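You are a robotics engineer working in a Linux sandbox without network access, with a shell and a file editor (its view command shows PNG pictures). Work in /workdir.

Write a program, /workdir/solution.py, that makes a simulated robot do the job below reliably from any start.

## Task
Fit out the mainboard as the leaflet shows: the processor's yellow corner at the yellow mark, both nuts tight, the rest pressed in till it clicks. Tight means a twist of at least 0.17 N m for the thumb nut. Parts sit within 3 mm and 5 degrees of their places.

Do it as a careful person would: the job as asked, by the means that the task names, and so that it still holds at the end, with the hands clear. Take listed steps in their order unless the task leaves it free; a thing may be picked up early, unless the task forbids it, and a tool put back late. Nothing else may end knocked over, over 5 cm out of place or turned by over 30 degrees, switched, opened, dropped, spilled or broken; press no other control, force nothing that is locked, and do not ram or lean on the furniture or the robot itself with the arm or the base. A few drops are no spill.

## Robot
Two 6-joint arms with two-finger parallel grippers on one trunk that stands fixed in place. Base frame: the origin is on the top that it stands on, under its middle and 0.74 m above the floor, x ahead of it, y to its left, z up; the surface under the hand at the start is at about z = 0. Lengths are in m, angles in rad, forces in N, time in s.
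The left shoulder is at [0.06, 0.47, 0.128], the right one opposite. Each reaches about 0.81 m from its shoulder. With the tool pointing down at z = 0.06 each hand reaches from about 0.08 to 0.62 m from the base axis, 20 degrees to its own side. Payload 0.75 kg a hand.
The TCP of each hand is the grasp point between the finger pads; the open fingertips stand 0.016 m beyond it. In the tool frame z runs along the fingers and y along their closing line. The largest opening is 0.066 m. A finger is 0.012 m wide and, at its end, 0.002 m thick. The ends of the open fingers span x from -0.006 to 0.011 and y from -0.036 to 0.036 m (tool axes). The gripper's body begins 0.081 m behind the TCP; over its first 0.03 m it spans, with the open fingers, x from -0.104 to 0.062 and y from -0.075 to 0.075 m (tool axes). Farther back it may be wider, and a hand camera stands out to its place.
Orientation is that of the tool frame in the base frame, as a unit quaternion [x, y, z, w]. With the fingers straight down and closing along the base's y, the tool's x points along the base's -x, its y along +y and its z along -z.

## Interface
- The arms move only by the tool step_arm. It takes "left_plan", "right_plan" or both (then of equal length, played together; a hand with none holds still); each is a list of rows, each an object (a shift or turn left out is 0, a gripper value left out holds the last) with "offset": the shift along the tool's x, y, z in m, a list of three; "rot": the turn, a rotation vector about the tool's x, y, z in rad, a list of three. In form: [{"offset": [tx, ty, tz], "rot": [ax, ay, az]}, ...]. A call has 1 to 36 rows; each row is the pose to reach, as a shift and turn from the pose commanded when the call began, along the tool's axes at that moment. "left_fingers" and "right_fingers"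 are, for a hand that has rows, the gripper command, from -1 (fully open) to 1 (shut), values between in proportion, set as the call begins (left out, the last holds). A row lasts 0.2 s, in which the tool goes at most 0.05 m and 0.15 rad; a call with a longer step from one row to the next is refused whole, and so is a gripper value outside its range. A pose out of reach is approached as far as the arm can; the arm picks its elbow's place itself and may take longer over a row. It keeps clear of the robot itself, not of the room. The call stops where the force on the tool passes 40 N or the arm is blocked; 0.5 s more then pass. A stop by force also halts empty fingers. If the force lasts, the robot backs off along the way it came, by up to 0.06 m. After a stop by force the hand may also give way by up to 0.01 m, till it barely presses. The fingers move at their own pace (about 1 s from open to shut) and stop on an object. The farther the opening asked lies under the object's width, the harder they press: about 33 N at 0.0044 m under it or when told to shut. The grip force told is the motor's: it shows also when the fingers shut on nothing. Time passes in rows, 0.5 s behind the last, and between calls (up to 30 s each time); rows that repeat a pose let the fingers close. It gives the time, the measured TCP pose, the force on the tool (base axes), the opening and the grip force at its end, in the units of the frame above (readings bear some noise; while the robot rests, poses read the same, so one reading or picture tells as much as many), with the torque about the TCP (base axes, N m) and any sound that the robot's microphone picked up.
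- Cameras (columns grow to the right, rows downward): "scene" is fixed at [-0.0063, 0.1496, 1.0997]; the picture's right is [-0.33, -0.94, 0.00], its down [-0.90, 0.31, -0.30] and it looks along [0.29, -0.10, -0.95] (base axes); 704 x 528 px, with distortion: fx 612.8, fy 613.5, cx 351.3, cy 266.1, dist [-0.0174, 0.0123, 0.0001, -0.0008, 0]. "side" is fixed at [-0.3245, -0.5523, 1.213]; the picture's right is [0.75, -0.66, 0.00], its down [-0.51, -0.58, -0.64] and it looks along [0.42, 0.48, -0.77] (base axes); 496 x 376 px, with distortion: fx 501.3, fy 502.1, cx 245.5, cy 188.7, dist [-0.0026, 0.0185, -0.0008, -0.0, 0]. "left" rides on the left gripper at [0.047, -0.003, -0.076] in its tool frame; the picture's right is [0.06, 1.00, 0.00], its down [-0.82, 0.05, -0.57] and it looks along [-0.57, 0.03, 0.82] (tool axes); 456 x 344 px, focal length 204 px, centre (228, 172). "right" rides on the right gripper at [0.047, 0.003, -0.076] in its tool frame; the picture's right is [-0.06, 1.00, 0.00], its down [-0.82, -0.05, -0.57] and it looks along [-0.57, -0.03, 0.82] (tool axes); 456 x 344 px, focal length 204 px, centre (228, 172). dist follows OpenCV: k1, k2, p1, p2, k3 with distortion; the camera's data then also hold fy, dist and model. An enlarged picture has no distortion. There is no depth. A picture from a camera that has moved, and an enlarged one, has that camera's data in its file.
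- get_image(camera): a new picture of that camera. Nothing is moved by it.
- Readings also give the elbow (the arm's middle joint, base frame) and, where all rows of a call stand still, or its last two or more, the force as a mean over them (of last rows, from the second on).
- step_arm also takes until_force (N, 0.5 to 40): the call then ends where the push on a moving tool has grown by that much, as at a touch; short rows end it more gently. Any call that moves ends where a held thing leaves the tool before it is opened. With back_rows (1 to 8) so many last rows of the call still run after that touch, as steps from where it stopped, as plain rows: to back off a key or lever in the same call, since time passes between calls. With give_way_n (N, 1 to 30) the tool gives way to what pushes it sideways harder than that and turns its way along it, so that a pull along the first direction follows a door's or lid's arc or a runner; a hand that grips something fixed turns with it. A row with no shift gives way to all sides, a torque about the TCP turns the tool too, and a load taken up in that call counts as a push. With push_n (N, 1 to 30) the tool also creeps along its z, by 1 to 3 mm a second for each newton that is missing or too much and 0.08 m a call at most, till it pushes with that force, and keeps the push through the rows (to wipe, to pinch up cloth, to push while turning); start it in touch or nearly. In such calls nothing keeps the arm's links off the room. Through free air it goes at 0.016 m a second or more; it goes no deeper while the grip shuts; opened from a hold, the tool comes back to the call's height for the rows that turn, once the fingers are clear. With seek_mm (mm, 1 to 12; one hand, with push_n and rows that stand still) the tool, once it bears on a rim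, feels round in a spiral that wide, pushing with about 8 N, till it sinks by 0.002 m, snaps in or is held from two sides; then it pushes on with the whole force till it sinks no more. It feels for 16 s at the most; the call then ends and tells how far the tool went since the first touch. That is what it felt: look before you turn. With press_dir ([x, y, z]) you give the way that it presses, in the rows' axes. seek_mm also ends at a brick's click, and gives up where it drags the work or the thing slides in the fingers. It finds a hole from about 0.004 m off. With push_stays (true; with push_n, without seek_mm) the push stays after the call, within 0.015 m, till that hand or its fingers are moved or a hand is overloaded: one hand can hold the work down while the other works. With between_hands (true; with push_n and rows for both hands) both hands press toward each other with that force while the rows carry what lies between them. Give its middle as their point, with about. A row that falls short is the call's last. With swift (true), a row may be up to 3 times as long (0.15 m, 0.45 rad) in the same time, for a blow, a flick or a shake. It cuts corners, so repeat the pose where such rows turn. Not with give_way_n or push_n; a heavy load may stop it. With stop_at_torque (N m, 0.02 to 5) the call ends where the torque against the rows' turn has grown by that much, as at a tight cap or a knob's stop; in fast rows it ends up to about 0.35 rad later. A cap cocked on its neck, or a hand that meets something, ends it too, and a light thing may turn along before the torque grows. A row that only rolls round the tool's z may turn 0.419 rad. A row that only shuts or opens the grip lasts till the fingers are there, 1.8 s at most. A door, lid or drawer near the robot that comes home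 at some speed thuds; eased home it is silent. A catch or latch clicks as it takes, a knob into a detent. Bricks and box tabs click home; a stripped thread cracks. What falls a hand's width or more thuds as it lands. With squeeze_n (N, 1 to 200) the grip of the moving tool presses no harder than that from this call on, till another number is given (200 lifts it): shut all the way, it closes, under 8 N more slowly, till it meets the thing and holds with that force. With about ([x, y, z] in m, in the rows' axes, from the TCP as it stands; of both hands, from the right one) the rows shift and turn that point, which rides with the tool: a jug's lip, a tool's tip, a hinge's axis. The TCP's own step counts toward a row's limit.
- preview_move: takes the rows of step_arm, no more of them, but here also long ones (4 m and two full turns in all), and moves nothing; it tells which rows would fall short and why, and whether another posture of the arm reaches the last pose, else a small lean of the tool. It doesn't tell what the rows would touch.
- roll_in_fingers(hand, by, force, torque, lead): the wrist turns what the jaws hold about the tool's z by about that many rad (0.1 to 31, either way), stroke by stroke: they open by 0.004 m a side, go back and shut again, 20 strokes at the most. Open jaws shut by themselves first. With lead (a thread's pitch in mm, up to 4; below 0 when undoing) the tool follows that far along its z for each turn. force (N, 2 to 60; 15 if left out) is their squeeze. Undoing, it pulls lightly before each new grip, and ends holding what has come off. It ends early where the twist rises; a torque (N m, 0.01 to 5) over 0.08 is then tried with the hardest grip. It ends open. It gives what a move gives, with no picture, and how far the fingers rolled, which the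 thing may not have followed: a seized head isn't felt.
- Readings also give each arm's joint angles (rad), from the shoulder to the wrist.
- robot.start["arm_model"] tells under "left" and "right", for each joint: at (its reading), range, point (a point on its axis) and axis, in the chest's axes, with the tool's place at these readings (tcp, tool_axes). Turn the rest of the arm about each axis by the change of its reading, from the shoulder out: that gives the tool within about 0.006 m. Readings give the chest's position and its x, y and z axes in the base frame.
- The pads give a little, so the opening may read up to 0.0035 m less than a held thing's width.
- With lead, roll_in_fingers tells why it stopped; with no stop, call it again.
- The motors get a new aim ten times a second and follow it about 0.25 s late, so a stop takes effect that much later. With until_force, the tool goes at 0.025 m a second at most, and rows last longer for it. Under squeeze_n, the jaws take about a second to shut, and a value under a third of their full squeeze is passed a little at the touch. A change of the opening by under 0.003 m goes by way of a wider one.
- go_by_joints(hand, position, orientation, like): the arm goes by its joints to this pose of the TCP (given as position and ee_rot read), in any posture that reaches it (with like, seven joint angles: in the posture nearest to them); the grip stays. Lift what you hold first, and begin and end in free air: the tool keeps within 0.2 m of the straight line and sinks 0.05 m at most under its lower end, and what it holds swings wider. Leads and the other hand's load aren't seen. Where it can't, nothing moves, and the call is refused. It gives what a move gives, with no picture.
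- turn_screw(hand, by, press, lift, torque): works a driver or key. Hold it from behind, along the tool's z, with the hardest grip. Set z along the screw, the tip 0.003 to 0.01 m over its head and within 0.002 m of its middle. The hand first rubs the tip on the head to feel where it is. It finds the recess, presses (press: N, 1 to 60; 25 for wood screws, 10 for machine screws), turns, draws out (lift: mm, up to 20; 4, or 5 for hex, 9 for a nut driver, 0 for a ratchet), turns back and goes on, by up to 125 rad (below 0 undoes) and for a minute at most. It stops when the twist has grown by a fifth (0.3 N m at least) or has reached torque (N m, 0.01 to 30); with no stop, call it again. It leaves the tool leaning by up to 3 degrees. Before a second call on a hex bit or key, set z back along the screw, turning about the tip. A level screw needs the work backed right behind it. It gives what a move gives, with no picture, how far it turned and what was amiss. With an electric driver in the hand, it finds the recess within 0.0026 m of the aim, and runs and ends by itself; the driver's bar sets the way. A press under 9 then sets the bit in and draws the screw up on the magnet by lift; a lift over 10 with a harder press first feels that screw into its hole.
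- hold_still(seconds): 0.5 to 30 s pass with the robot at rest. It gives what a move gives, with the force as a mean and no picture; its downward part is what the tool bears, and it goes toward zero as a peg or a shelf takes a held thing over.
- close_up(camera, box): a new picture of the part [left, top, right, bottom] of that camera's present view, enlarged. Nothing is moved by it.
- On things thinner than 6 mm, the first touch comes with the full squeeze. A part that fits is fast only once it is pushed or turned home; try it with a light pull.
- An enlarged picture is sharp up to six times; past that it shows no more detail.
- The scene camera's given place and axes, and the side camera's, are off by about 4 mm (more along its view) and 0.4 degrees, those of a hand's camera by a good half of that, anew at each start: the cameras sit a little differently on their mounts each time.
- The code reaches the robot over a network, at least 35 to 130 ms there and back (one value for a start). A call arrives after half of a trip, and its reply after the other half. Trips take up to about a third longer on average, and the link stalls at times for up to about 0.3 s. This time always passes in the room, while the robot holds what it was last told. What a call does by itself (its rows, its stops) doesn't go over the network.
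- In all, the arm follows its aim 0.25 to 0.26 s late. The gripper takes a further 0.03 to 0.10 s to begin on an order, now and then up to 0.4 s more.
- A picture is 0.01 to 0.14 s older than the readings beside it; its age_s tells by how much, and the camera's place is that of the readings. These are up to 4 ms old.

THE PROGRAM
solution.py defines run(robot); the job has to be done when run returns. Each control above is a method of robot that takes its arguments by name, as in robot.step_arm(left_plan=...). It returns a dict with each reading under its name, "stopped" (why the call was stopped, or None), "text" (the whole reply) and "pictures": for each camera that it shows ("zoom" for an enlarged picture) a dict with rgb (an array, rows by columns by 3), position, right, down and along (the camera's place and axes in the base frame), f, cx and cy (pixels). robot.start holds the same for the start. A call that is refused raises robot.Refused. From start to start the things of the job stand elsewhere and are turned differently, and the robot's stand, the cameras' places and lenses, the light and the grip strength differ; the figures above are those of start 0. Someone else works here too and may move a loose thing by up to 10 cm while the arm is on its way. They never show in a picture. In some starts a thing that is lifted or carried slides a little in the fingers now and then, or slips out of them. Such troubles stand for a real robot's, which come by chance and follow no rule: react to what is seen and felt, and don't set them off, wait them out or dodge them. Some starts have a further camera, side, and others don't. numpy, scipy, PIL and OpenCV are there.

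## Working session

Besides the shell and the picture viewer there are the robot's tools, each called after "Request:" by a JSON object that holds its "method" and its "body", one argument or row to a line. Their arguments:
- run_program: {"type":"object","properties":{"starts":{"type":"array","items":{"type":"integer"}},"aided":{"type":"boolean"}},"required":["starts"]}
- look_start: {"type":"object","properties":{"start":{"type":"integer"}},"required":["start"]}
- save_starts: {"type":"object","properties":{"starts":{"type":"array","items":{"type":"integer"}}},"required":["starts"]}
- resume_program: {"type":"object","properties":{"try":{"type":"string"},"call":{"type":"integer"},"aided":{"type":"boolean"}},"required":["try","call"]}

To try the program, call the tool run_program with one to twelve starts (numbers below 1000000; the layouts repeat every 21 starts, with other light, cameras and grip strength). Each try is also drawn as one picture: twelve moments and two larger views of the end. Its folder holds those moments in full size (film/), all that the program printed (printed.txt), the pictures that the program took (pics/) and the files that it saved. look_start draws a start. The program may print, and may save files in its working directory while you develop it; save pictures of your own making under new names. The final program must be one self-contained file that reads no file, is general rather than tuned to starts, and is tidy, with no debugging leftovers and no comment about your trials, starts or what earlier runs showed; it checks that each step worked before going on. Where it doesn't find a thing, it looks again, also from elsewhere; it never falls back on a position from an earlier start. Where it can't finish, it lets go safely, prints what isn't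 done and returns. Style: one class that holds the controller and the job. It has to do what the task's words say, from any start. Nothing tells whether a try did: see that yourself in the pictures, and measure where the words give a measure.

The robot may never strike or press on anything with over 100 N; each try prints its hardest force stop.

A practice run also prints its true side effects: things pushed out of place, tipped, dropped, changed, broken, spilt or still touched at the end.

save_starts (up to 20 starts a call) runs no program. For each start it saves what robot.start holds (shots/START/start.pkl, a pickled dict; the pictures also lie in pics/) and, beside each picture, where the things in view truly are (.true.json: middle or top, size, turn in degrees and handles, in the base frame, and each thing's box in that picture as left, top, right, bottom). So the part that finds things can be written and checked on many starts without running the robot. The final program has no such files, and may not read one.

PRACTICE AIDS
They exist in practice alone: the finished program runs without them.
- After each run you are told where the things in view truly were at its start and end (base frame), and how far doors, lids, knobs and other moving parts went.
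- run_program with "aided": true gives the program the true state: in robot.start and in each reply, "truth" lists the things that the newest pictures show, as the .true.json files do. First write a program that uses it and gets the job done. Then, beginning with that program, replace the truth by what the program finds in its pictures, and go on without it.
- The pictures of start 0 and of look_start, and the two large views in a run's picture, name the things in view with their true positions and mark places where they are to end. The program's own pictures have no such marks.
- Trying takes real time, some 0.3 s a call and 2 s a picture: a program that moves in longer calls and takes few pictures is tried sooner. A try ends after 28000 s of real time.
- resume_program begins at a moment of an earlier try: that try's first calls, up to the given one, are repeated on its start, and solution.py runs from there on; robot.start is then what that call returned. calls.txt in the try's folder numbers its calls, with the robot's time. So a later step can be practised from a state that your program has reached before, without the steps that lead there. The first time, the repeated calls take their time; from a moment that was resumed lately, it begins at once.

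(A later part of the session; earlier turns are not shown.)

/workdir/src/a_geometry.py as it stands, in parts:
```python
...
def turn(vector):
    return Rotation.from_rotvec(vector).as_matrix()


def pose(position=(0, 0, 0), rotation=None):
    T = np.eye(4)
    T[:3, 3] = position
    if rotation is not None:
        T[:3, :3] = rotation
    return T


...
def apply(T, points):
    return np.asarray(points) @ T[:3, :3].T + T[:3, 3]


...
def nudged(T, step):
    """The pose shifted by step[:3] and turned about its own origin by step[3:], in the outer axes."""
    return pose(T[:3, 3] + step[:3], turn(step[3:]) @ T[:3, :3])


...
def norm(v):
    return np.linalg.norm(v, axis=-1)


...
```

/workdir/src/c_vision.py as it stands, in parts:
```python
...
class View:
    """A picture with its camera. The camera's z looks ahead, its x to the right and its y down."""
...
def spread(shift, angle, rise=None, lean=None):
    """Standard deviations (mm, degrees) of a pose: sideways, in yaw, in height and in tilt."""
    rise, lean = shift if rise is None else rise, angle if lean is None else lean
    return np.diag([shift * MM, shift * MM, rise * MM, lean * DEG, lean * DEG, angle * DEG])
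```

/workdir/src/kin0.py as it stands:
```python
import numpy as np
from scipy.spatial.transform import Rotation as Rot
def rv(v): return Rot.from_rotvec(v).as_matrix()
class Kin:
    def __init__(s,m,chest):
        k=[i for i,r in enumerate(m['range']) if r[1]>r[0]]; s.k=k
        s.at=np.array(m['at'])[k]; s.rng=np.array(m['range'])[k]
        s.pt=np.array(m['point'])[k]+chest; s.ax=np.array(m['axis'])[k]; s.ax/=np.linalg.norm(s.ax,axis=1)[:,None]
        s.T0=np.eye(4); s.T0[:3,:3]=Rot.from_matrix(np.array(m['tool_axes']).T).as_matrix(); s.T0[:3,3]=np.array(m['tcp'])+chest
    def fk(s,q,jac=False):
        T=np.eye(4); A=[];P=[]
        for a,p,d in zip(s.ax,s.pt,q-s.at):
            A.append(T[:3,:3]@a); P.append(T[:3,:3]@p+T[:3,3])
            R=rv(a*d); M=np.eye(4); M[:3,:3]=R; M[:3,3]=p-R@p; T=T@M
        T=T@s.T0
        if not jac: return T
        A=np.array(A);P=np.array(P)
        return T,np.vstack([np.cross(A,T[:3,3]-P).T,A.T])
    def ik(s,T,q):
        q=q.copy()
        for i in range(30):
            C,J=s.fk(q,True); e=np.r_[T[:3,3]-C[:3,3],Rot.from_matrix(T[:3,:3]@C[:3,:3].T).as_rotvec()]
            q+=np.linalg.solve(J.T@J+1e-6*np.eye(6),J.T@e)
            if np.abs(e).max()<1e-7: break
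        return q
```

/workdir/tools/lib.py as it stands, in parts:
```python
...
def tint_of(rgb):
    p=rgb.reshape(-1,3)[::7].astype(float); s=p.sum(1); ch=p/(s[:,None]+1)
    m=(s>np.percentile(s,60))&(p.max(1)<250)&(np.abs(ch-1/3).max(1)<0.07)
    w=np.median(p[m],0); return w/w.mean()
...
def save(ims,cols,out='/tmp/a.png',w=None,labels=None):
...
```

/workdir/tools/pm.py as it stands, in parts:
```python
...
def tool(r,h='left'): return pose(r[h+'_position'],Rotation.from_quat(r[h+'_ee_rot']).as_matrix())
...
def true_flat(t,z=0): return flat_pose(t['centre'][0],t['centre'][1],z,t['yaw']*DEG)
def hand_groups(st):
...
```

```bash
cd /workdir/tools; cat > /tmp/c2.py <<'E'
import sys; sys.path.insert(0,'/workdir/tools')
from pm import *
exec(open('/workdir/src/kin0.py').read())
from scipy.optimize import least_squares
def load(st,h):
    am,chest,T,out=pickle.load(open(f'/tmp/cal{st}.pkl','rb')); K=Kin(am[h],np.array(chest)); D=[]
    for o in out:
        if o['h']!=h or o['score']<.52: continue
        q=np.array(o['r'][h+'_joint angles'])[K.k]; W,J=K.fk(q,True)
        A=J[3:].T; 
        # joint points
        Tm=np.eye(4); Pn=[]
        for a,p,d in zip(K.ax,K.pt,q-K.at):
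            Pn.append(apply(Tm,p)); R=turn(a*d); Tm=Tm@pose(p-R@p,R)
        sh,el,wr=Pn[1],Pn[2],Pn[4]; tcp=W[:3,3]
        masses=[(1,.8,(sh+el)/2),(2,.75,(el*.6+wr*.4)),(4,.1,wr),(5,.7,wr+(tcp-wr)*.45)]
        tau=np.array([sum(m*np.cross(c-Pn[j],[0,0,-9.81])@A[j] for k,m,c in masses if k>=j) for j in range(6)])
        D.append(dict(q=q,W=tool(o['r'],h),Wk=W,tau=tau,dir=np.sign(q-np.array(o['prev'])[K.k]),cam=o['cam'],seen=o['seen'],cov=o['cov'],cmd=o['q']))
    return K,T,D
def feats(d,kinds):
    F=[np.eye(6)]; q=d['q']
    if 'tau' in kinds: F.append(np.diag(d['tau'])[:,1:5])
    if 'dir' in kinds: F.append(np.diag(d['dir']))
    if 'sgn' in kinds: F.append(np.diag(np.tanh(d['tau']/.05))[:,3:5])
    if 'gain' in kinds: F.append(np.diag(q))
    if 'sin' in kinds: F+= [np.diag(np.sin(q)),np.diag(np.cos(q))]
    if 'sin2' in kinds: F+= [np.diag(np.sin(2*q)),np.diag(np.cos(2*q))]
    if 'err' in kinds: F.append(np.diag(d['cmd']-q)*100)
    return np.hstack(F)
def fit(st,h,kinds,show=True):
    K,T,D=load(st,h); n=feats(D[0],kinds).shape[1]
    def res(x,raw=False):
        B=nudged(T,np.r_[x[:2],0,0,0,x[2]]); M=pose(x[3:6],turn(x[6:9])); r=[]
        for d in D:
            W=K.fk(d['q']+feats(d,kinds)@x[9:])@inv(d['Wk'])@d['W']; Wm=B@inv(d['seen'])@d['cam']@inv(M)@inv(d['cam'])@d['W']
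            r.append(gap(Wm,W))
        r=np.array(r)
        if raw: return r
        return np.r_[(r/[.0005,.0005,.0005,.002,.002,.002]).ravel(),x[:3]/[.0005,.0005,.008],x[3:6]/.003,x[6:9]/.005,x[9:]/.05]
    s=least_squares(res,np.zeros(9+n),loss='soft_l1'); r=res(s.x,True)
    print(st,h,kinds,'rms mm',r[:,:3].std(0)*1e3,'deg',r[:,3:].std(0)/DEG)
    if show: print('    B',s.x[:2]*1e3,s.x[2]/DEG,'mount',s.x[3:6]*1e3,s.x[6:9]/DEG,'\n    off',s.x[9:15]*1e3,'rest',s.x[15:]*1e3)
    return K,D,r,s.x
if __name__=='__main__':
  for st in(3,12):
    for kinds in ([],['tau'],['tau','dir'],['tau','sgn'],['tau','gain'],['tau','sin'],['tau','err']): fit(st,'left',kinds)
E
OMP_NUM_THREADS=1 python3 /tmp/c2.py
```

```text
3 left [] rms mm [0.47 0.51 0.54] deg [0.18 0.12 0.07]
    B [ 2.92 -3.95] -0.25050028638934574 mount [ 0.42 -2.72 -5.92] [-0.18  0.02  0.  ] 
    off [-10.4    4.82   1.29  49.32 -25.63   7.62] rest []
3 left ['tau'] rms mm [0.46 0.49 0.5 ] deg [0.18 0.12 0.07]
    B [ 3.38 -3.97] -0.26146598479554056 mount [ 0.43 -2.71 -5.95] [-0.18  0.02  0.  ] 
    off [-10.81   8.35   3.54  49.6  -24.9    7.19] rest [-0.37 -1.37  2.02  2.2 ]
3 left ['tau', 'dir'] rms mm [0.47 0.47 0.49] deg [0.18 0.11 0.07]
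    B [ 3.22 -3.97] -0.2512237868161265 mount [ 0.42 -2.75 -5.87] [-0.18  0.01 -0.  ] 
    off [-10.72   7.3    4.03  49.48 -24.85   7.38] rest [-0.3  -1.34  1.81  2.94  0.39  0.07  0.08  0.13  0.25 -0.35]
3 left ['tau', 'sgn'] rms mm [0.46 0.49 0.49] deg [0.18 0.12 0.07]
    B [ 3.37 -3.99] -0.2609066178935107 mount [ 0.43 -2.71 -5.96] [-0.18  0.02  0.  ] 
    off [-10.78   8.34   3.75  49.57 -24.96   7.23] rest [-0.38 -1.43  2.4   4.58 -0.12 -0.42]
3 left ['tau', 'gain'] rms mm [0.43 0.48 0.42] deg [0.17 0.11 0.07]
    B [ 3.84 -4.28] -0.260714260681595 mount [ 0.3  -2.9  -5.55] [-0.18  0.   -0.01] 
    off [-11.52  14.64 -14.48  49.07 -32.49   7.75] rest [-1.57  0.81  4.15 10.67  1.34  9.6   4.64  1.92  6.83 -0.11]
3 left ['tau', 'sin'] rms mm [0.42 0.49 0.42] deg [0.17 0.1  0.07]
    B [ 3.78 -4.11] -0.23214076802056535 mount [ 0.24 -2.97 -5.47] [-0.18  0.01 -0.01] 
    off [ -0.97  18.46 -16.89  43.06 -21.11   6.51] rest [ -5.79   4.92  10.13   5.9   -1.85  35.37  -2.34   6.65  -1.13   0.27 -10.87  13.49  -4.39   6.11  -5.83   1.59]
3 left ['tau', 'err'] rms mm [0.48 0.48 0.5 ] deg [0.18 0.11 0.07]
    B [ 3.37 -4.05] -0.25235462233329586 mount [ 0.4  -2.67 -6.01] [-0.18  0.02  0.  ] 
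    off [-10.6    8.46   4.63  49.61 -25.36   7.38] rest [-0.4  -1.63  0.36  0.95  0.5  -0.04 -0.19 -0.55  0.23 -1.09]
12 left [] rms mm [1.01 0.6  0.67] deg [0.21 0.26 0.1 ]
    B [ 6.75 -4.23] -0.27196218436633424 mount [ 1.62 -1.84 -3.91] [-0.18  0.1   0.03] 
    off [-16.23  -0.57   8.74  64.2  -47.86  30.5 ] rest []
12 left ['tau'] rms mm [1.03 0.59 0.62] deg [0.21 0.26 0.08]
    B [ 6.35 -4.12] -0.27066673524843127 mount [ 1.56 -2.12 -3.59] [-0.15  0.13  0.05] 
    off [-16.71  -2.67  22.62  66.11 -47.01  30.26] rest [ 0.09 -4.16 10.85  7.55]
12 left ['tau', 'dir'] rms mm [1.04 0.58 0.54] deg [0.22 0.26 0.08]
    B [ 6.32 -4.12] -0.26737772147578603 mount [ 1.53 -2.12 -3.56] [-0.15  0.14  0.05] 
    off [-16.79  -2.33  23.55  66.14 -46.93  30.18] rest [-0.02 -4.41  9.97  8.23  0.03  0.36  0.02 -0.27  0.12  0.38]
12 left ['tau', 'sgn'] rms mm [1.03 0.59 0.62] deg [0.21 0.26 0.08]
    B [ 6.35 -4.12] -0.27037968891345365 mount [ 1.56 -2.11 -3.59] [-0.15  0.13  0.05] 
    off [-16.71  -2.7   22.6   66.11 -47.01  30.26] rest [ 0.09 -4.15 10.06  7.91  0.16 -0.07]
12 left ['tau', 'gain'] rms mm [1.01 0.59 0.61] deg [0.2  0.26 0.09]
    B [ 6.94 -4.44] -0.25558616277171614 mount [ 1.51 -2.03 -3.76] [-0.15  0.12  0.04] 
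    off [-15.22   0.18  13.7   65.88 -54.17  30.62] rest [-0.09 -3.48 31.8  14.01 -2.82  1.94  2.73 12.15  5.09 -0.24]
12 left ['tau', 'sin'] rms mm [0.93 0.56 0.62] deg [0.2  0.26 0.08]
    B [ 6.53 -4.53] -0.2824524468173129 mount [ 1.38 -2.18 -3.54] [-0.15  0.12  0.04] 
    off [-15.42  13.38   2.73  68.   -46.68  31.09] rest [-11.24   5.11  33.93   7.36  -1.96  68.14 -11.69  13.01   0.35  -0.5   -0.01  34.1   -0.78  -2.05  -2.26  -0.83]
12 left ['tau', 'err'] rms mm [1.05 0.59 0.54] deg [0.21 0.26 0.07]
    B [ 6.33 -4.1 ] -0.26625193283011106 mount [ 1.54 -2.13 -3.56] [-0.15  0.14  0.05] 
    off [-16.8   -2.82  20.52  66.34 -46.9   30.23] rest [ 0.13 -3.45 10.66  7.45  0.13  0.51  0.12 -0.41  0.61  0.1 ]
```

```bash
cd /workdir/tools; cat > /tmp/c3.py <<'E'
import sys; sys.path.insert(0,'/tmp')
from c2 import *
def fk(K,q,x,kinds):
    T=np.eye(4); i=0
    for j,(a,p,d) in enumerate(zip(K.ax,K.pt,q-K.at)):
        if 'links' in kinds and j in (2,3):
            u=K.pt[2]-K.pt[1] if j==2 else K.pt[4]-K.pt[2]; T=T@pose(u/norm(u)*x[i]); i+=1
        if 'geo' in kinds and j>0:
            T=T@pose(p)@pose(x[i:i+3],turn(x[i+3:i+6]))@pose(-p); i+=6
        R=turn(a*d); T=T@pose(p-R@p,R)
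    return T@K.T0
def fit(st,h,kinds,show=True):
    K,T,D=load(st,h); n=feats(D[0],kinds).shape[1]; m=2*('links' in kinds)+30*('geo' in kinds)
    bp=[.01,.01,.01,.02,.02,.02] if 'base' in kinds else [.01,.01,1e-5,1e-5,1e-5,.01]
    def res(x,raw=False):
        B=nudged(T,x[:6]); M=pose(x[6:9],turn(x[9:12])); r=[]
        for d in D:
            W=fk(K,d['q']+feats(d,kinds)@x[12:12+n],x[12+n:],kinds)@inv(d['Wk'])@d['W']; Wm=B@inv(d['seen'])@d['W']@inv(M)
            r.append(gap(Wm,W))
        r=np.array(r)
        if raw: return r
        return np.r_[(r/[.0003,.0003,.0003,.0015,.0015,.0015]).ravel(),x[:6]/bp,x[6:9]/.01,x[9:12]/.02,x[12:12+n]/.05,x[12+n:]/.005]
    s=least_squares(res,np.zeros(12+n+m),loss='soft_l1',max_nfev=12); r=res(s.x,True); x=s.x
    print(st,h,kinds,'rms mm',r[:,:3].std(0)*1e3,'deg',r[:,3:].std(0)/DEG)
    if show: print('    B',x[:3]*1e3,x[3:6]/DEG,'mount',x[6:9]*1e3,x[9:12]/DEG,'\n    off',x[12:18]*1e3,'rest',x[18:]*1e3)
    return K,D,r,x
if __name__=='__main__':
  for st in(3,12):
    for kinds in ([],['base'],['links'],['base','links'],['base','links','tau'],['base','geo']): fit(st,'left',kinds)
E
OMP_NUM_THREADS=1 python3 /tmp/c3.py
```

```text
3 left [] rms mm [0.91 1.25 1.11] deg [0.25 0.4  0.37]
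    B [ 1.55 -0.21  2.3 ] [ 0.   -0.   -0.41] mount [ 5.28 -0.45 -2.92] [ 0.45 -0.06 -0.46] 
    off [-6.96 -1.47 -5.77 23.89 -8.83  8.03] rest []
3 left ['base'] rms mm [0.43 0.73 0.63] deg [0.2  0.33 0.13]
    B [ 3.91 -4.27  2.98] [ 0.3  -0.26 -0.38] mount [ 5.4  -0.29 -5.56] [-0.47 -0.3  -0.37] 
    off [ -6.92   7.73  -7.71  48.65 -18.8    6.5 ] rest []
3 left ['links'] rms mm [0.96 1.29 1.45] deg [0.25 0.4  0.42]
    B [1.68 0.86 1.38] [ 0.   -0.   -0.39] mount [ 5.38 -0.33 -3.84] [ 0.37 -0.05 -0.44] 
    off [-6.26 -2.07 -4.58 18.51 -6.24  7.61] rest [-1.41  1.08]
3 left ['base', 'links'] rms mm [0.48 0.75 0.49] deg [0.2  0.31 0.12]
    B [ 5.61 -5.43  3.12] [ 0.3  -0.28 -0.36] mount [ 5.42 -0.25 -5.56] [-0.44 -0.29 -0.38] 
    off [ -6.49   7.48  -8.17  48.61 -18.62   6.63] rest [0.25 2.  ]
3 left ['base', 'links', 'tau'] rms mm [0.52 1.42 0.98] deg [0.28 0.36 0.33]
    B [4.81 0.52 3.58] [ 0.9  -0.22 -0.45] mount [ 5.6  -0.34 -4.97] [ 0.46 -0.04 -0.47] 
    off [-6.42 -0.72 -2.65 29.46 -7.78  8.16] rest [ 0.74 -4.74 -4.4   1.4  -1.44  1.07]
3 left ['base', 'geo'] rms mm [0.43 0.82 0.44] deg [0.16 0.16 0.28]
    B [ 4.14 -2.05  1.11] [ 0.23 -0.01 -0.23] mount [ 5.63  0.02 -2.49] [-0.04 -0.28 -0.16] 
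    off [-3.29 -0.08 -0.67  9.52 -4.22  2.76] rest [ -0.76   0.47  -1.09  -4.71   1.42   3.24   1.65  -0.3   -1.12  -2.03  -0.04   2.08   0.37   0.11  -1.97  -9.56   1.94   3.6   -0.31  -1.21   1.54 -10.49  -1.02   3.1    1.52  -1.8    2.44  -7.02
  -1.9    2.84]
12 left [] rms mm [1.28 1.43 1.12] deg [0.28 0.6  0.3 ]
    B [ 6.9  -1.47  0.  ] [ 0.   -0.   -0.91] mount [ 2.88  1.36 -0.52] [ 0.57 -0.45 -0.95] 
    off [-13.92   3.8   -7.46  41.48 -27.09  16.56] rest []
12 left ['base'] rms mm [0.99 1.38 1.01] deg [0.19 0.37 0.26]
    B [7.49 0.01 4.65] [ 0.9  -0.33 -0.81] mount [ 3.17  0.93 -4.08] [ 0.02 -0.35 -1.01] 
    off [-11.65   0.6  -11.43  43.87 -25.88  17.72] rest []
12 left ['links'] rms mm [1.14 1.58 1.26] deg [0.28 0.6  0.34]
    B [8.38 0.16 0.  ] [ 0.   -0.   -1.01] mount [ 3.67  1.47 -4.01] [ 0.57 -0.44 -1.03] 
    off [-14.92   2.77  -8.67  38.24 -25.37  17.99] rest [-3.66  2.64]
12 left ['base', 'links'] rms mm [1.05 1.49 1.13] deg [0.19 0.41 0.29]
    B [7.01 1.16 4.93] [ 0.96 -0.3  -0.83] mount [ 3.2   0.79 -5.28] [ 0.14 -0.34 -1.  ] 
    off [-11.8    0.02 -11.81  41.22 -24.46  17.49] rest [-1.1  -0.07]
12 left ['base', 'links', 'tau'] rms mm [0.84 0.94 0.77] deg [0.18 0.31 0.14]
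    B [ 7.96 -2.98  4.79] [ 0.52 -0.28 -0.73] mount [ 3.32  1.03 -4.74] [-0.14 -0.34 -0.99] 
    off [-11.26   0.2   -1.59  52.32 -31.53  17.36] rest [ 0.01 -1.94 -7.18  1.08 -0.47  0.91]
12 left ['base', 'geo'] rms mm [0.87 1.34 1.  ] deg [0.37 0.46 0.61]
    B [ 2.87 -2.03  1.48] [ 0.27  0.02 -0.26] mount [ 3.77  0.92 -2.07] [ 0.1  -0.1  -0.23] 
    off [-4.2  -1.34 -1.82  5.78 -3.9   3.94] rest [-1.57  0.26 -1.47 -4.45  0.12  4.18  1.33 -0.73 -0.92 -4.75 -0.28  3.05 -0.76 -0.01 -2.43 -6.63 -0.13  4.04 -1.89 -2.46  0.11 -7.07 -1.68  3.26  2.09 -3.83  2.38 -5.46 -1.89  4.02]
```

```bash
cd /workdir/tools; python3 - <<'E'
s=open('/tmp/c3.py').read()
s=s.replace("s=least_squares(res,np.zeros(12+n+m),loss='soft_l1',max_nfev=12); r=res(s.x,True); x=s.x","""x=np.zeros(12+n+m)
    for it in range(4):
        r0=res(x); J=np.array([(res(x+1e-6*e)-r0)/1e-6 for e in np.eye(len(x))]).T; w=np.ones(len(r0))
        if it>1: w[:6*len(D)]=1/np.sqrt(1+(r0[:6*len(D)]/2)**2)
        x=x-np.linalg.solve((J.T*w)@J,(J.T*w)@r0)
    r=res(x,True)""")
open('/tmp/c3.py','w').write(s)
E
OMP_NUM_THREADS=1 python3 /tmp/c3.py
```

```text
3 left [] rms mm [0.45 0.49 0.55] deg [0.18 0.12 0.08]
    B [ 4.23 -3.06  0.  ] [ 0.    0.   -0.03] mount [ 5.43  0.06 -3.57] [-0.02 -0.17 -0.45] 
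    off [-13.92   5.42   0.96  49.27 -26.07   0.19] rest []
3 left ['base'] rms mm [0.39 0.53 0.51] deg [0.15 0.12 0.04]
    B [ 3.8  -2.02  0.13] [0.18 0.36 0.03] mount [ 5.54 -0.06 -4.61] [-0.04 -0.14 -0.57] 
    off [-15.16  10.67  -2.64  48.92 -21.68  -0.36] rest []
3 left ['links'] rms mm [0.46 0.47 0.42] deg [0.17 0.12 0.05]
    B [ 6.29 -3.77  0.  ] [ 0.    0.   -0.06] mount [ 5.33 -0.02 -3.56] [-0.03 -0.19 -0.47] 
    off [-14.53   5.51  -1.33  49.35 -23.32  -0.45] rest [-0.31  2.27]
3 left ['base', 'links'] rms mm [0.41 0.5  0.43] deg [0.15 0.12 0.03]
    B [ 5.22 -3.3  -0.1 ] [ 0.13  0.32 -0.05] mount [ 5.41 -0.11 -4.02] [-0.04 -0.16 -0.58] 
    off [-14.57   9.97  -3.17  49.47 -20.73  -1.12] rest [0.16 1.86]
3 left ['base', 'links', 'tau'] rms mm [0.39 0.49 0.43] deg [0.15 0.11 0.03]
    B [ 5.7  -3.35  1.52] [ 0.06  0.21 -0.04] mount [ 5.4  -0.12 -4.52] [-0.03 -0.18 -0.57] 
    off [-14.82   9.85  -3.23  48.86 -20.14  -0.97] rest [-0.22 -0.49 -5.54 -3.88  0.29  1.66]
3 left ['base', 'geo'] rms mm [0.35 0.41 0.39] deg [0.14 0.12 0.04]
    B [ 4.26 -2.34 -0.69] [ 0.19  0.32 -0.1 ] mount [  5.35  -0.1  -13.55] [-0.04 -0.16 -0.54] 
    off [-13.39   9.33  -3.86  51.33 -18.5    0.99] rest [-1.71  1.28  0.17  4.82 -1.45  0.13  0.63  0.53 -0.03  0.64 -0.24 -0.42  1.47  0.26 -0.22 -0.53  0.06  0.15  1.23 -0.6  -0.71 -0.49 -0.04 -0.89 -0.06 -0.2  -9.26 -1.63  0.35  0.04]
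12 left [] rms mm [1.   0.59 0.69] deg [0.21 0.26 0.1 ]
    B [ 9.1  -2.41  0.  ] [0.  0.  0.1] mount [ 3.62  1.51 -2.43] [-0.12 -0.16 -0.4 ] 
    off [-22.72   0.19   8.18  64.24 -47.97  23.99] rest []
12 left ['base'] rms mm [0.91 0.57 0.65] deg [0.19 0.26 0.06]
    B [10.15 -1.83  5.51] [-0.04 -0.32  0.15] mount [ 3.74  1.33 -3.86] [-0.13 -0.19 -0.41] 
    off [-23.24  -6.5    2.83  62.7  -41.92  26.69] rest []
12 left ['links'] rms mm [1.   0.56 0.62] deg [0.2  0.26 0.08]
    B [10.11 -2.76  0.  ] [0.   0.   0.07] mount [ 3.65  1.49 -3.03] [-0.12 -0.17 -0.47] 
    off [-22.62   0.44   6.15  64.2  -46.16  23.02] rest [-0.95  1.39]
12 left ['base', 'links'] rms mm [0.92 0.57 0.62] deg [0.19 0.26 0.06]
    B [10.68 -2.36  5.15] [-0.05 -0.33  0.11] mount [ 3.7   1.33 -3.73] [-0.13 -0.19 -0.42] 
    off [-22.72  -6.4    2.58  62.75 -41.88  26.13] rest [-0.18  0.77]
12 left ['base', 'links', 'tau'] rms mm [0.91 0.55 0.59] deg [0.18 0.26 0.06]
    B [10.57 -2.36  6.94] [-0.14 -0.46  0.12] mount [ 3.74  1.28 -4.4 ] [-0.13 -0.22 -0.39] 
    off [-22.66 -11.56  17.68  62.53 -40.95  27.02] rest [ 0.23 -4.59 -5.05 -0.33 -0.51  0.88]
12 left ['base', 'geo'] rms mm [0.79 0.49 0.62] deg [0.18 0.25 0.06]
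    B [ 9.82 -2.42  3.87] [-0.28 -0.3   0.09] mount [  3.69   1.22 -21.51] [-0.16 -0.2  -0.32] 
    off [-20.5   -5.08  -0.02  61.13 -41.08  29.98] rest [ -3.24   1.47  -0.97  -1.58   0.49   0.2   -0.09   0.39  -0.75  -0.49   0.17   0.22   1.5   -0.16   0.2   -0.65   0.23   0.71   1.52  -0.41  -0.68  -0.54  -0.25  -1.74   0.08   0.09 -17.29  -2.59
   0.5    0.35]
```

```bash
cd /workdir/tools; cat > /tmp/c4.py <<'E'
import sys; sys.path.insert(0,'/tmp')
from c3 import *
import matplotlib
E
python3 /tmp/c4.py 2>&1 | tail -1; cat > plot.py <<'E'
import numpy as np, cv2
def plots(panels,cols,out='/tmp/a.png',w=300,h=200):
    ims=[]
    for title,series in panels:
        im=np.full((h,w,3),255,np.uint8); X=np.concatenate([s[0] for s in series]); Y=np.concatenate([s[1] for s in series])
        x0,x1,y0,y1=X.min(),X.max()+1e-9,Y.min(),Y.max()+1e-9
        for s,c in zip(series,[(200,0,0),(0,0,220),(0,150,0),(0,0,0),(200,0,200),(0,160,200)]*3):
            pts=[(int(8+(x-x0)/(x1-x0)*(w-16)),int(h-8-(y-y0)/(y1-y0)*(h-36))) for x,y in zip(s[0],s[1])]
            for p in pts: cv2.circle(im,p,2,c,-1)
            if len(s)>2: cv2.polylines(im,[np.array(pts)],False,c)
        cv2.putText(im,title,(3,11),0,.4,(0,0,0)); cv2.putText(im,'x %.3g..%.3g y %.3g..%.3g'%(x0,x1,y0,y1),(3,23),0,.4,(0,0,0)); cv2.rectangle(im,(0,0),(w-1,h-1),(150,150,150)); ims.append(im)
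    while len(ims)%cols: ims.append(ims[0]*0)
    cv2.imwrite(out,np.vstack([np.hstack(ims[i:i+cols]) for i in range(0,len(ims),cols)]))
E
cat > /tmp/c4.py <<'E'
import sys; sys.path.insert(0,'/tmp')
from c3 import *
from plot import plots
pan=[]; R={}
for st in(12,3,0,7):
    K,D,r,x=fit(st,'left',[]); dq=np.array([np.linalg.solve(K.fk(d['q'],True)[1],e) for d,e in zip(D,r)])*1e3; R[st]=(D,dq,r)
    fit(st,'right',[])
for j in range(6): pan.append((f'dq{j} vs q{j}',[(np.array([d['q'][j] for d in R[s][0]]),R[s][1][:,j]) for s in R]))
for j in range(6): pan.append((f'dq{j} vs q5',[(np.array([d['q'][5] for d in R[s][0]]),R[s][1][:,j]) for s in R]))
for j in range(6): pan.append((f'r{j} tool vs q5',[(np.array([d['q'][5] for d in R[s][0]]),np.array([(np.r_[e[:3]@d['W'][:3,:3],e[3:]@d['W'][:3,:3]])[j] for d,e in zip(R[s][0],R[s][2])])*1e3) for s in R]))
for j in range(6): pan.append((f'r{j} base vs q5',[(np.array([d['q'][5] for d in R[s][0]]),R[s][2][:,j]*1e3) for s in R]))
plots(pan,6)
E
OMP_NUM_THREADS=1 python3 /tmp/c4.py
```

```text
ModuleNotFoundError: No module named 'matplotlib'
12 left [] rms mm [1.   0.59 0.69] deg [0.21 0.26 0.1 ]
    B [ 9.1  -2.41  0.  ] [0.  0.  0.1] mount [ 3.62  1.51 -2.43] [-0.12 -0.16 -0.4 ] 
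    off [-22.72   0.19   8.18  64.24 -47.97  23.99] rest []
12 right [] rms mm [0.49 0.66 0.88] deg [0.22 0.15 0.11]
    B [-1.98  2.24  0.  ] [-0.    0.   -0.06] mount [0.74 0.01 2.57] [-0.34 -0.1   0.39] 
    off [-10.49   3.73  -2.97  29.04  12.22  23.52] rest []
3 left [] rms mm [0.45 0.49 0.55] deg [0.18 0.12 0.08]
    B [ 4.23 -3.06  0.  ] [ 0.    0.   -0.03] mount [ 5.43  0.06 -3.57] [-0.02 -0.17 -0.45] 
    off [-13.92   5.42   0.96  49.27 -26.07   0.19] rest []
3 right [] rms mm [0.43 0.52 0.81] deg [0.21 0.12 0.09]
    B [-4.54  2.74  0.  ] [-0.   -0.   -0.18] mount [ 1.28 -3.12 -3.79] [-0.09  0.29  0.47] 
    off [-8.    5.43 -4.45 23.69 27.76 21.71] rest []
0 left [] rms mm [0.5  0.52 0.6 ] deg [0.16 0.13 0.08]
    B [-6.54  4.25  0.  ] [ 0.    0.   -0.01] mount [0.04 0.62 1.02] [-0.01  0.17  0.68] 
    off [  8.68   0.7    9.34 -48.65  25.85 -58.74] rest []
0 right [] rms mm [0.74 0.61 1.32] deg [0.14 0.1  0.12]
    B [-8.51  3.15  0.  ] [-0.   -0.   -0.37] mount [-0.66 -1.38 -3.14] [-0.19 -0.03  0.21] 
    off [ 1.12 -2.83 -5.33 22.77 25.88 45.9 ] rest []
7 left [] rms mm [0.48 0.67 0.53] deg [0.23 0.11 0.1 ]
    B [-1.03 -1.09  0.  ] [0.   0.   0.15] mount [-2.8   3.04 -0.46] [ 0.25 -0.09  0.32] 
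    off [ -9.42   4.11   2.77  25.22  -0.21 -45.04] rest []
7 right [] rms mm [0.65 0.78 1.85] deg [0.44 0.24 0.13]
    B [ 4.46 12.36 -0.  ] [-0.   -0.    0.26] mount [-3.23 -1.36  3.57] [-0.18  0.03 -0.22] 
    off [-49.46  -3.3   -3.67 175.77 -38.52 -20.59] rest []
```

View /tmp/a.png

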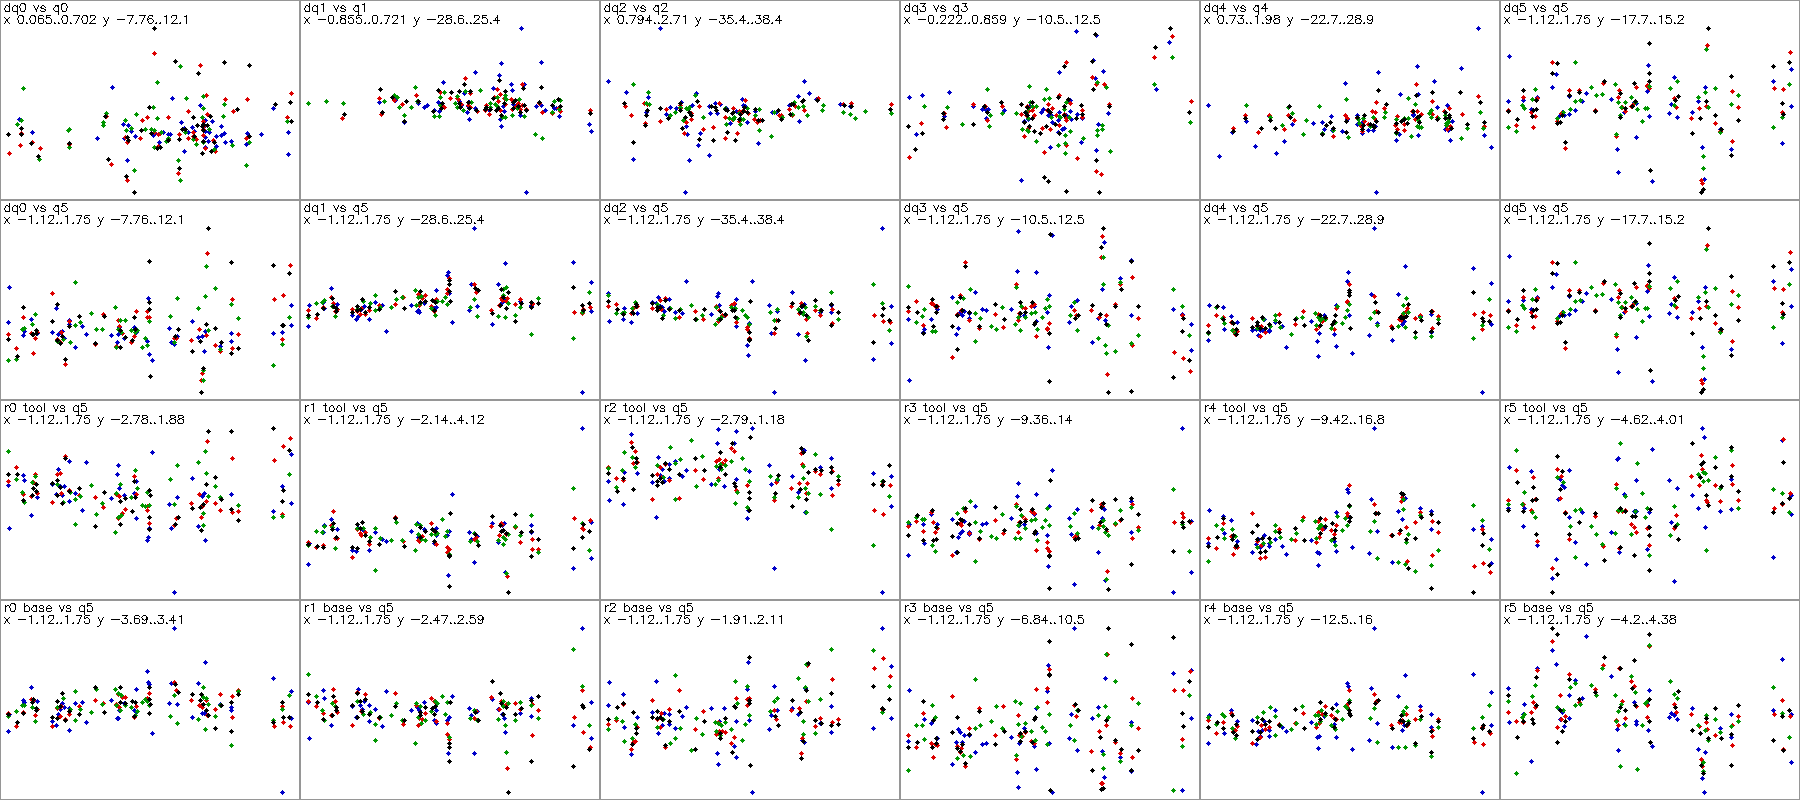

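```bash
cd /workdir
cd tools; cat >> pm.py <<'E'
def part_views(name):
    """[(kind,start,truth,views,others,readings)]"""
    out=[]
    for st in(2,4,9,11,12):
        S=pickle.load(open(f'/workdir/runs/005_start{st}/shots.pkl','rb')); start=pickle.load(open(f'/workdir/shots/{st}/start.pkl','rb'))
        for cam,t,i,pic in S:
            if t['name']==name: out.append((cam,st,t,[View(pic,tint_of(start['pictures'][cam]['rgb']))],[],None))
    for st in(12,3):
        for g in hand_groups(st):
            if g['truth']['name']==name: out.append(('hand',st,g['truth'],g['views'],g['others'],g['r']))
    return out
def plain(v,g=.7): return (255*(np.clip(v.rgb,0,255)/255.)**g).astype(np.uint8)
E
cat > /tmp/p1.py <<'E'
import sys; sys.path.insert(0,'/workdir/tools')
from pm import *
L=[x for n in sys.argv[2:] for x in part_views(n)]
print([(i,x[0],x[1],x[2]['yaw']) for i,x in enumerate(L)])
save([plain(x[3][-1]) for x in L],int(sys.argv[1]),w=1800//int(sys.argv[1]))
E
python3 /tmp/p1.py 5 "processor" "processor cooler"
```

```text
[(0, 'scene', 2, -92.0), (1, 'side', 2, -92.0), (2, 'scene', 4, -80.0), (3, 'side', 4, -80.0), (4, 'scene', 9, -83.0), (5, 'side', 9, -83.0), (6, 'scene', 11, -126.0), (7, 'side', 11, -126.0), (8, 'scene', 12, -63.0), (9, 'side', 12, -63.0), (10, 'hand', 3, -83.0), (11, 'hand', 3, -83.0), (12, 'scene', 2, 55.0), (13, 'side', 2, 55.0), (14, 'scene', 4, -97.0), (15, 'side', 4, -97.0), (16, 'scene', 9, -59.0), (17, 'side', 9, -59.0), (18, 'scene', 11, -73.0), (19, 'side', 11, -73.0), (20, 'scene', 12, -86.0), (21, 'side', 12, -86.0), (22, 'hand', 12, -86.0), (23, 'hand', 3, -162.0), (24, 'hand', 3, -162.0), (25, 'hand', 3, -162.0)]
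```

View /tmp/a.png

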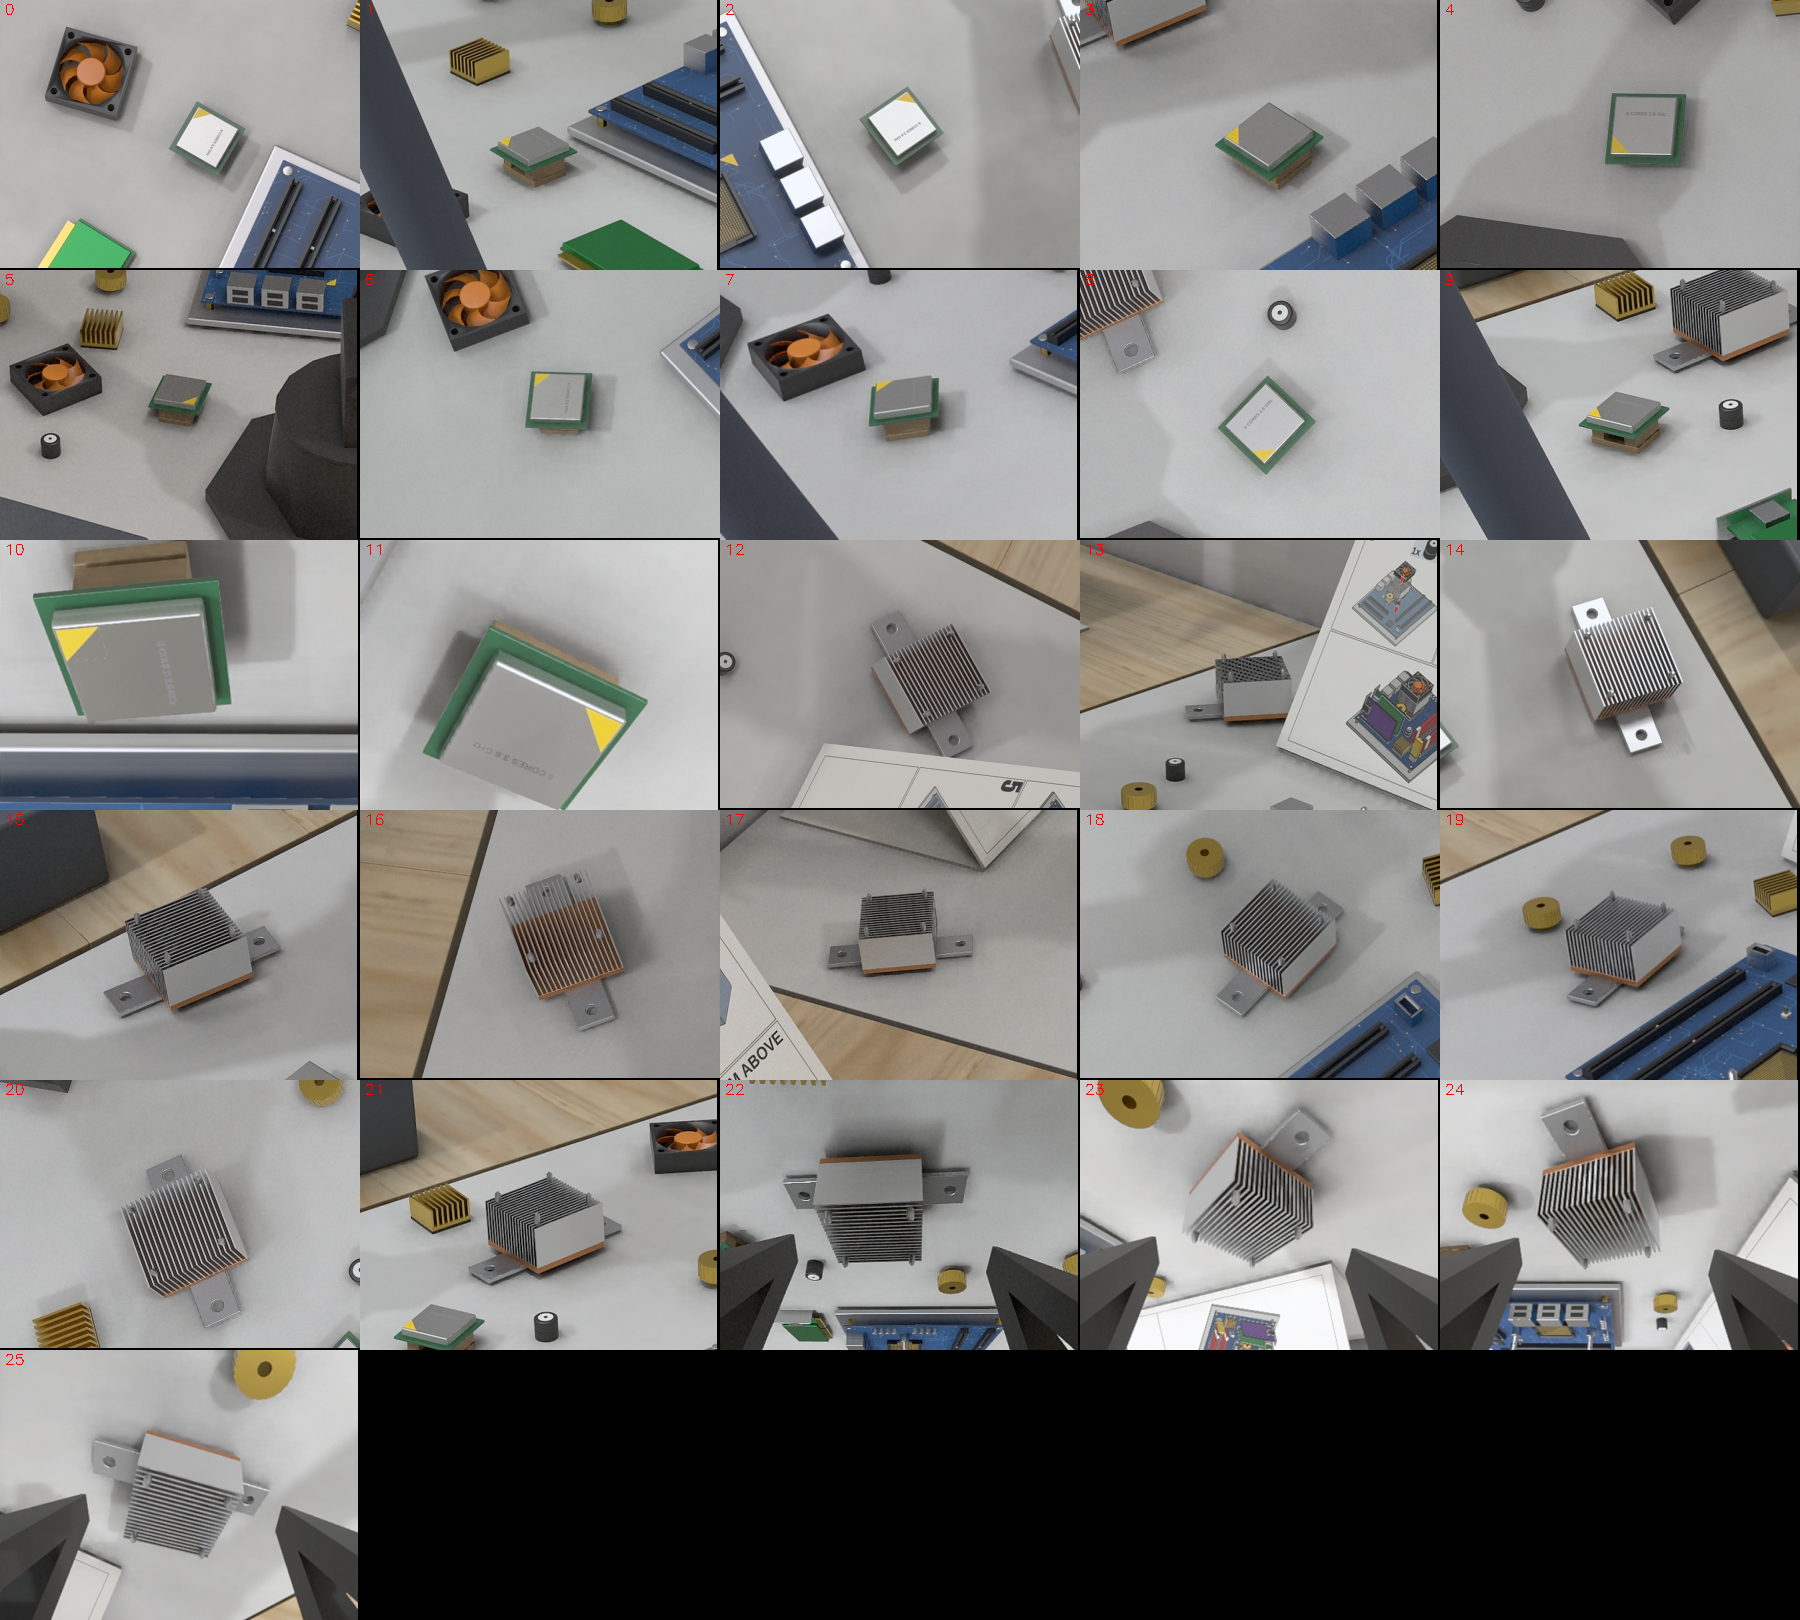

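```bash
cd /workdir/tools; cat > /tmp/p0.py <<'E'
import sys; sys.path.insert(0,'/tmp')
from c3 import *
p,G,H=pickle.load(open('/tmp/G4.pkl','rb'))
fix={}
for st in(2,4,9,11,12):
    S=pickle.load(open(f'/workdir/runs/005_start{st}/shots.pkl','rb')); start=pickle.load(open(f'/workdir/shots/{st}/start.pkl','rb'))
    for cam in('scene','side'):
        L=[s for s in S if s[0]==cam and s[1]['name'].startswith('mainboard t')]; T=true_flat(L[0][1]); V=[View(s[3],tint_of(start['pictures'][cam]['rgb'])) for s in L]
        f=Fit(V[:1],BOARD,T,spread(8,.7),tries=2000); f=Fit(V[1:],BOARD,f.pose,spread(1.5,.5,4)); fix[cam,st]=T@inv(f.pose); print(cam,st,f.score,gap(f.pose,T)*1e3)
for st in(12,3):
    K,D,r,x=fit(st,'left',['base']); T=load(st,'left')[1]; B=nudged(T,x[:6]); M=pose(x[6:9],turn(x[9:12]))
    for i,g in enumerate(hand_groups(st)):
        q=np.array(g['r']['left_joint angles'])[K.k]; W=tool(g['r']); Wt=T@inv(B)@K.fk(q+x[12:18])@inv(K.fk(q))@W
        fix['hand',st,i]=(Wt@M@inv(W),Wt)
pickle.dump(fix,open('/workdir/tools/fix.pkl','wb'))
E
OMP_NUM_THREADS=1 python3 /tmp/p0.py
python3 - <<'E'
s=open('/workdir/tools/pm.py').read()
a=s.index('def part_views'); b=s.index('def plain')
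s=s[:a]+'''_cache={}
def part_views(name):
    """[(kind,start,truth,views,others,readings)]"""
    if not _cache:
        fix=pickle.load(open('/workdir/tools/fix.pkl','rb')); out=_cache['all']=[]
        for st in(2,4,9,11,12):
            S=pickle.load(open(f'/workdir/runs/005_start{st}/shots.pkl','rb')); start=pickle.load(open(f'/workdir/shots/{st}/start.pkl','rb'))
            for cam,t,i,pic in S:
                if t['name'].startswith('mainboard t'): continue
                v=View(pic,tint_of(start['pictures'][cam]['rgb'])); v.pose=fix[cam,st]@v.pose; out.append((cam,st,t,[v],[],None))
        for st in(12,3):
            for i,g in enumerate(hand_groups(st)):
                F,Wt=fix['hand',st,i]
                for v in g['views']: v.pose=F@v.pose
                out.append(('hand',st,g['truth'],g['views'][1:],[(g['others'][0][0],Wt)],g['r']))
    return [x for x in _cache['all'] if x[2]['name']==name]
'''+s[b:]
open('/workdir/tools/pm.py','w').write(s)
E
python3 /tmp/p1.py 6 "thumb nut" "cooler fan" "beeper" | cut -c1-100
```

```text
scene 2 0.67847605850968 [17.61  4.53 11.39 -1.25 -7.4   3.76]
side 2 0.7260427050372404 [-2.78  1.78 -4.22 -3.93  4.41  9.07]
scene 4 0.6210983508500639 [-1.16  1.53 13.69  2.23 -0.78 11.66]
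side 4 0.7963521598716394 [ 4.44 -2.18  1.58 -2.35 -1.05  6.39]
scene 9 0.7292441184355516 [  3.49 -12.23   9.33  -4.57  -6.62  -0.15]
side 9 0.5475090158219771 [ 1.27 -6.16 11.    0.07 -2.7   2.24]
scene 11 0.8041354625449049 [10.83 -5.11  7.18 -2.94 -8.71 -6.52]
side 11 0.697175529925411 [ 4.84 -0.4   6.22  0.2   0.27 -2.67]
scene 12 0.835174408105468 [-9.7   1.74  1.35  1.61  4.86  6.42]
side 12 0.7610880333249582 [ 1.2  -3.17 -0.02 -4.32  1.16 -3.5 ]
12 left ['base'] rms mm [0.91 0.57 0.65] deg [0.19 0.26 0.06]
    B [10.15 -1.83  5.51] [-0.04 -0.32  0.15] mount [ 3.74  1.33 -3.86] [-0.13 -0.19 -0.41] 
    off [-23.24  -6.5    2.83  62.7  -41.92  26.69] rest []
3 left ['base'] rms mm [0.39 0.53 0.51] deg [0.15 0.12 0.04]
    B [ 3.8  -2.02  0.13] [0.18 0.36 0.03] mount [ 5.54 -0.06 -4.61] [-0.04 -0.14 -0.57] 
    off [-15.16  10.67  -2.64  48.92 -21.68  -0.36] rest []
[(0, 'scene', 2, 54.0), (1, 'scene', 2, -25.0), (2, 'side', 2, 54.0), (3, 'side', 2, -25.0), (4, 'sc
```

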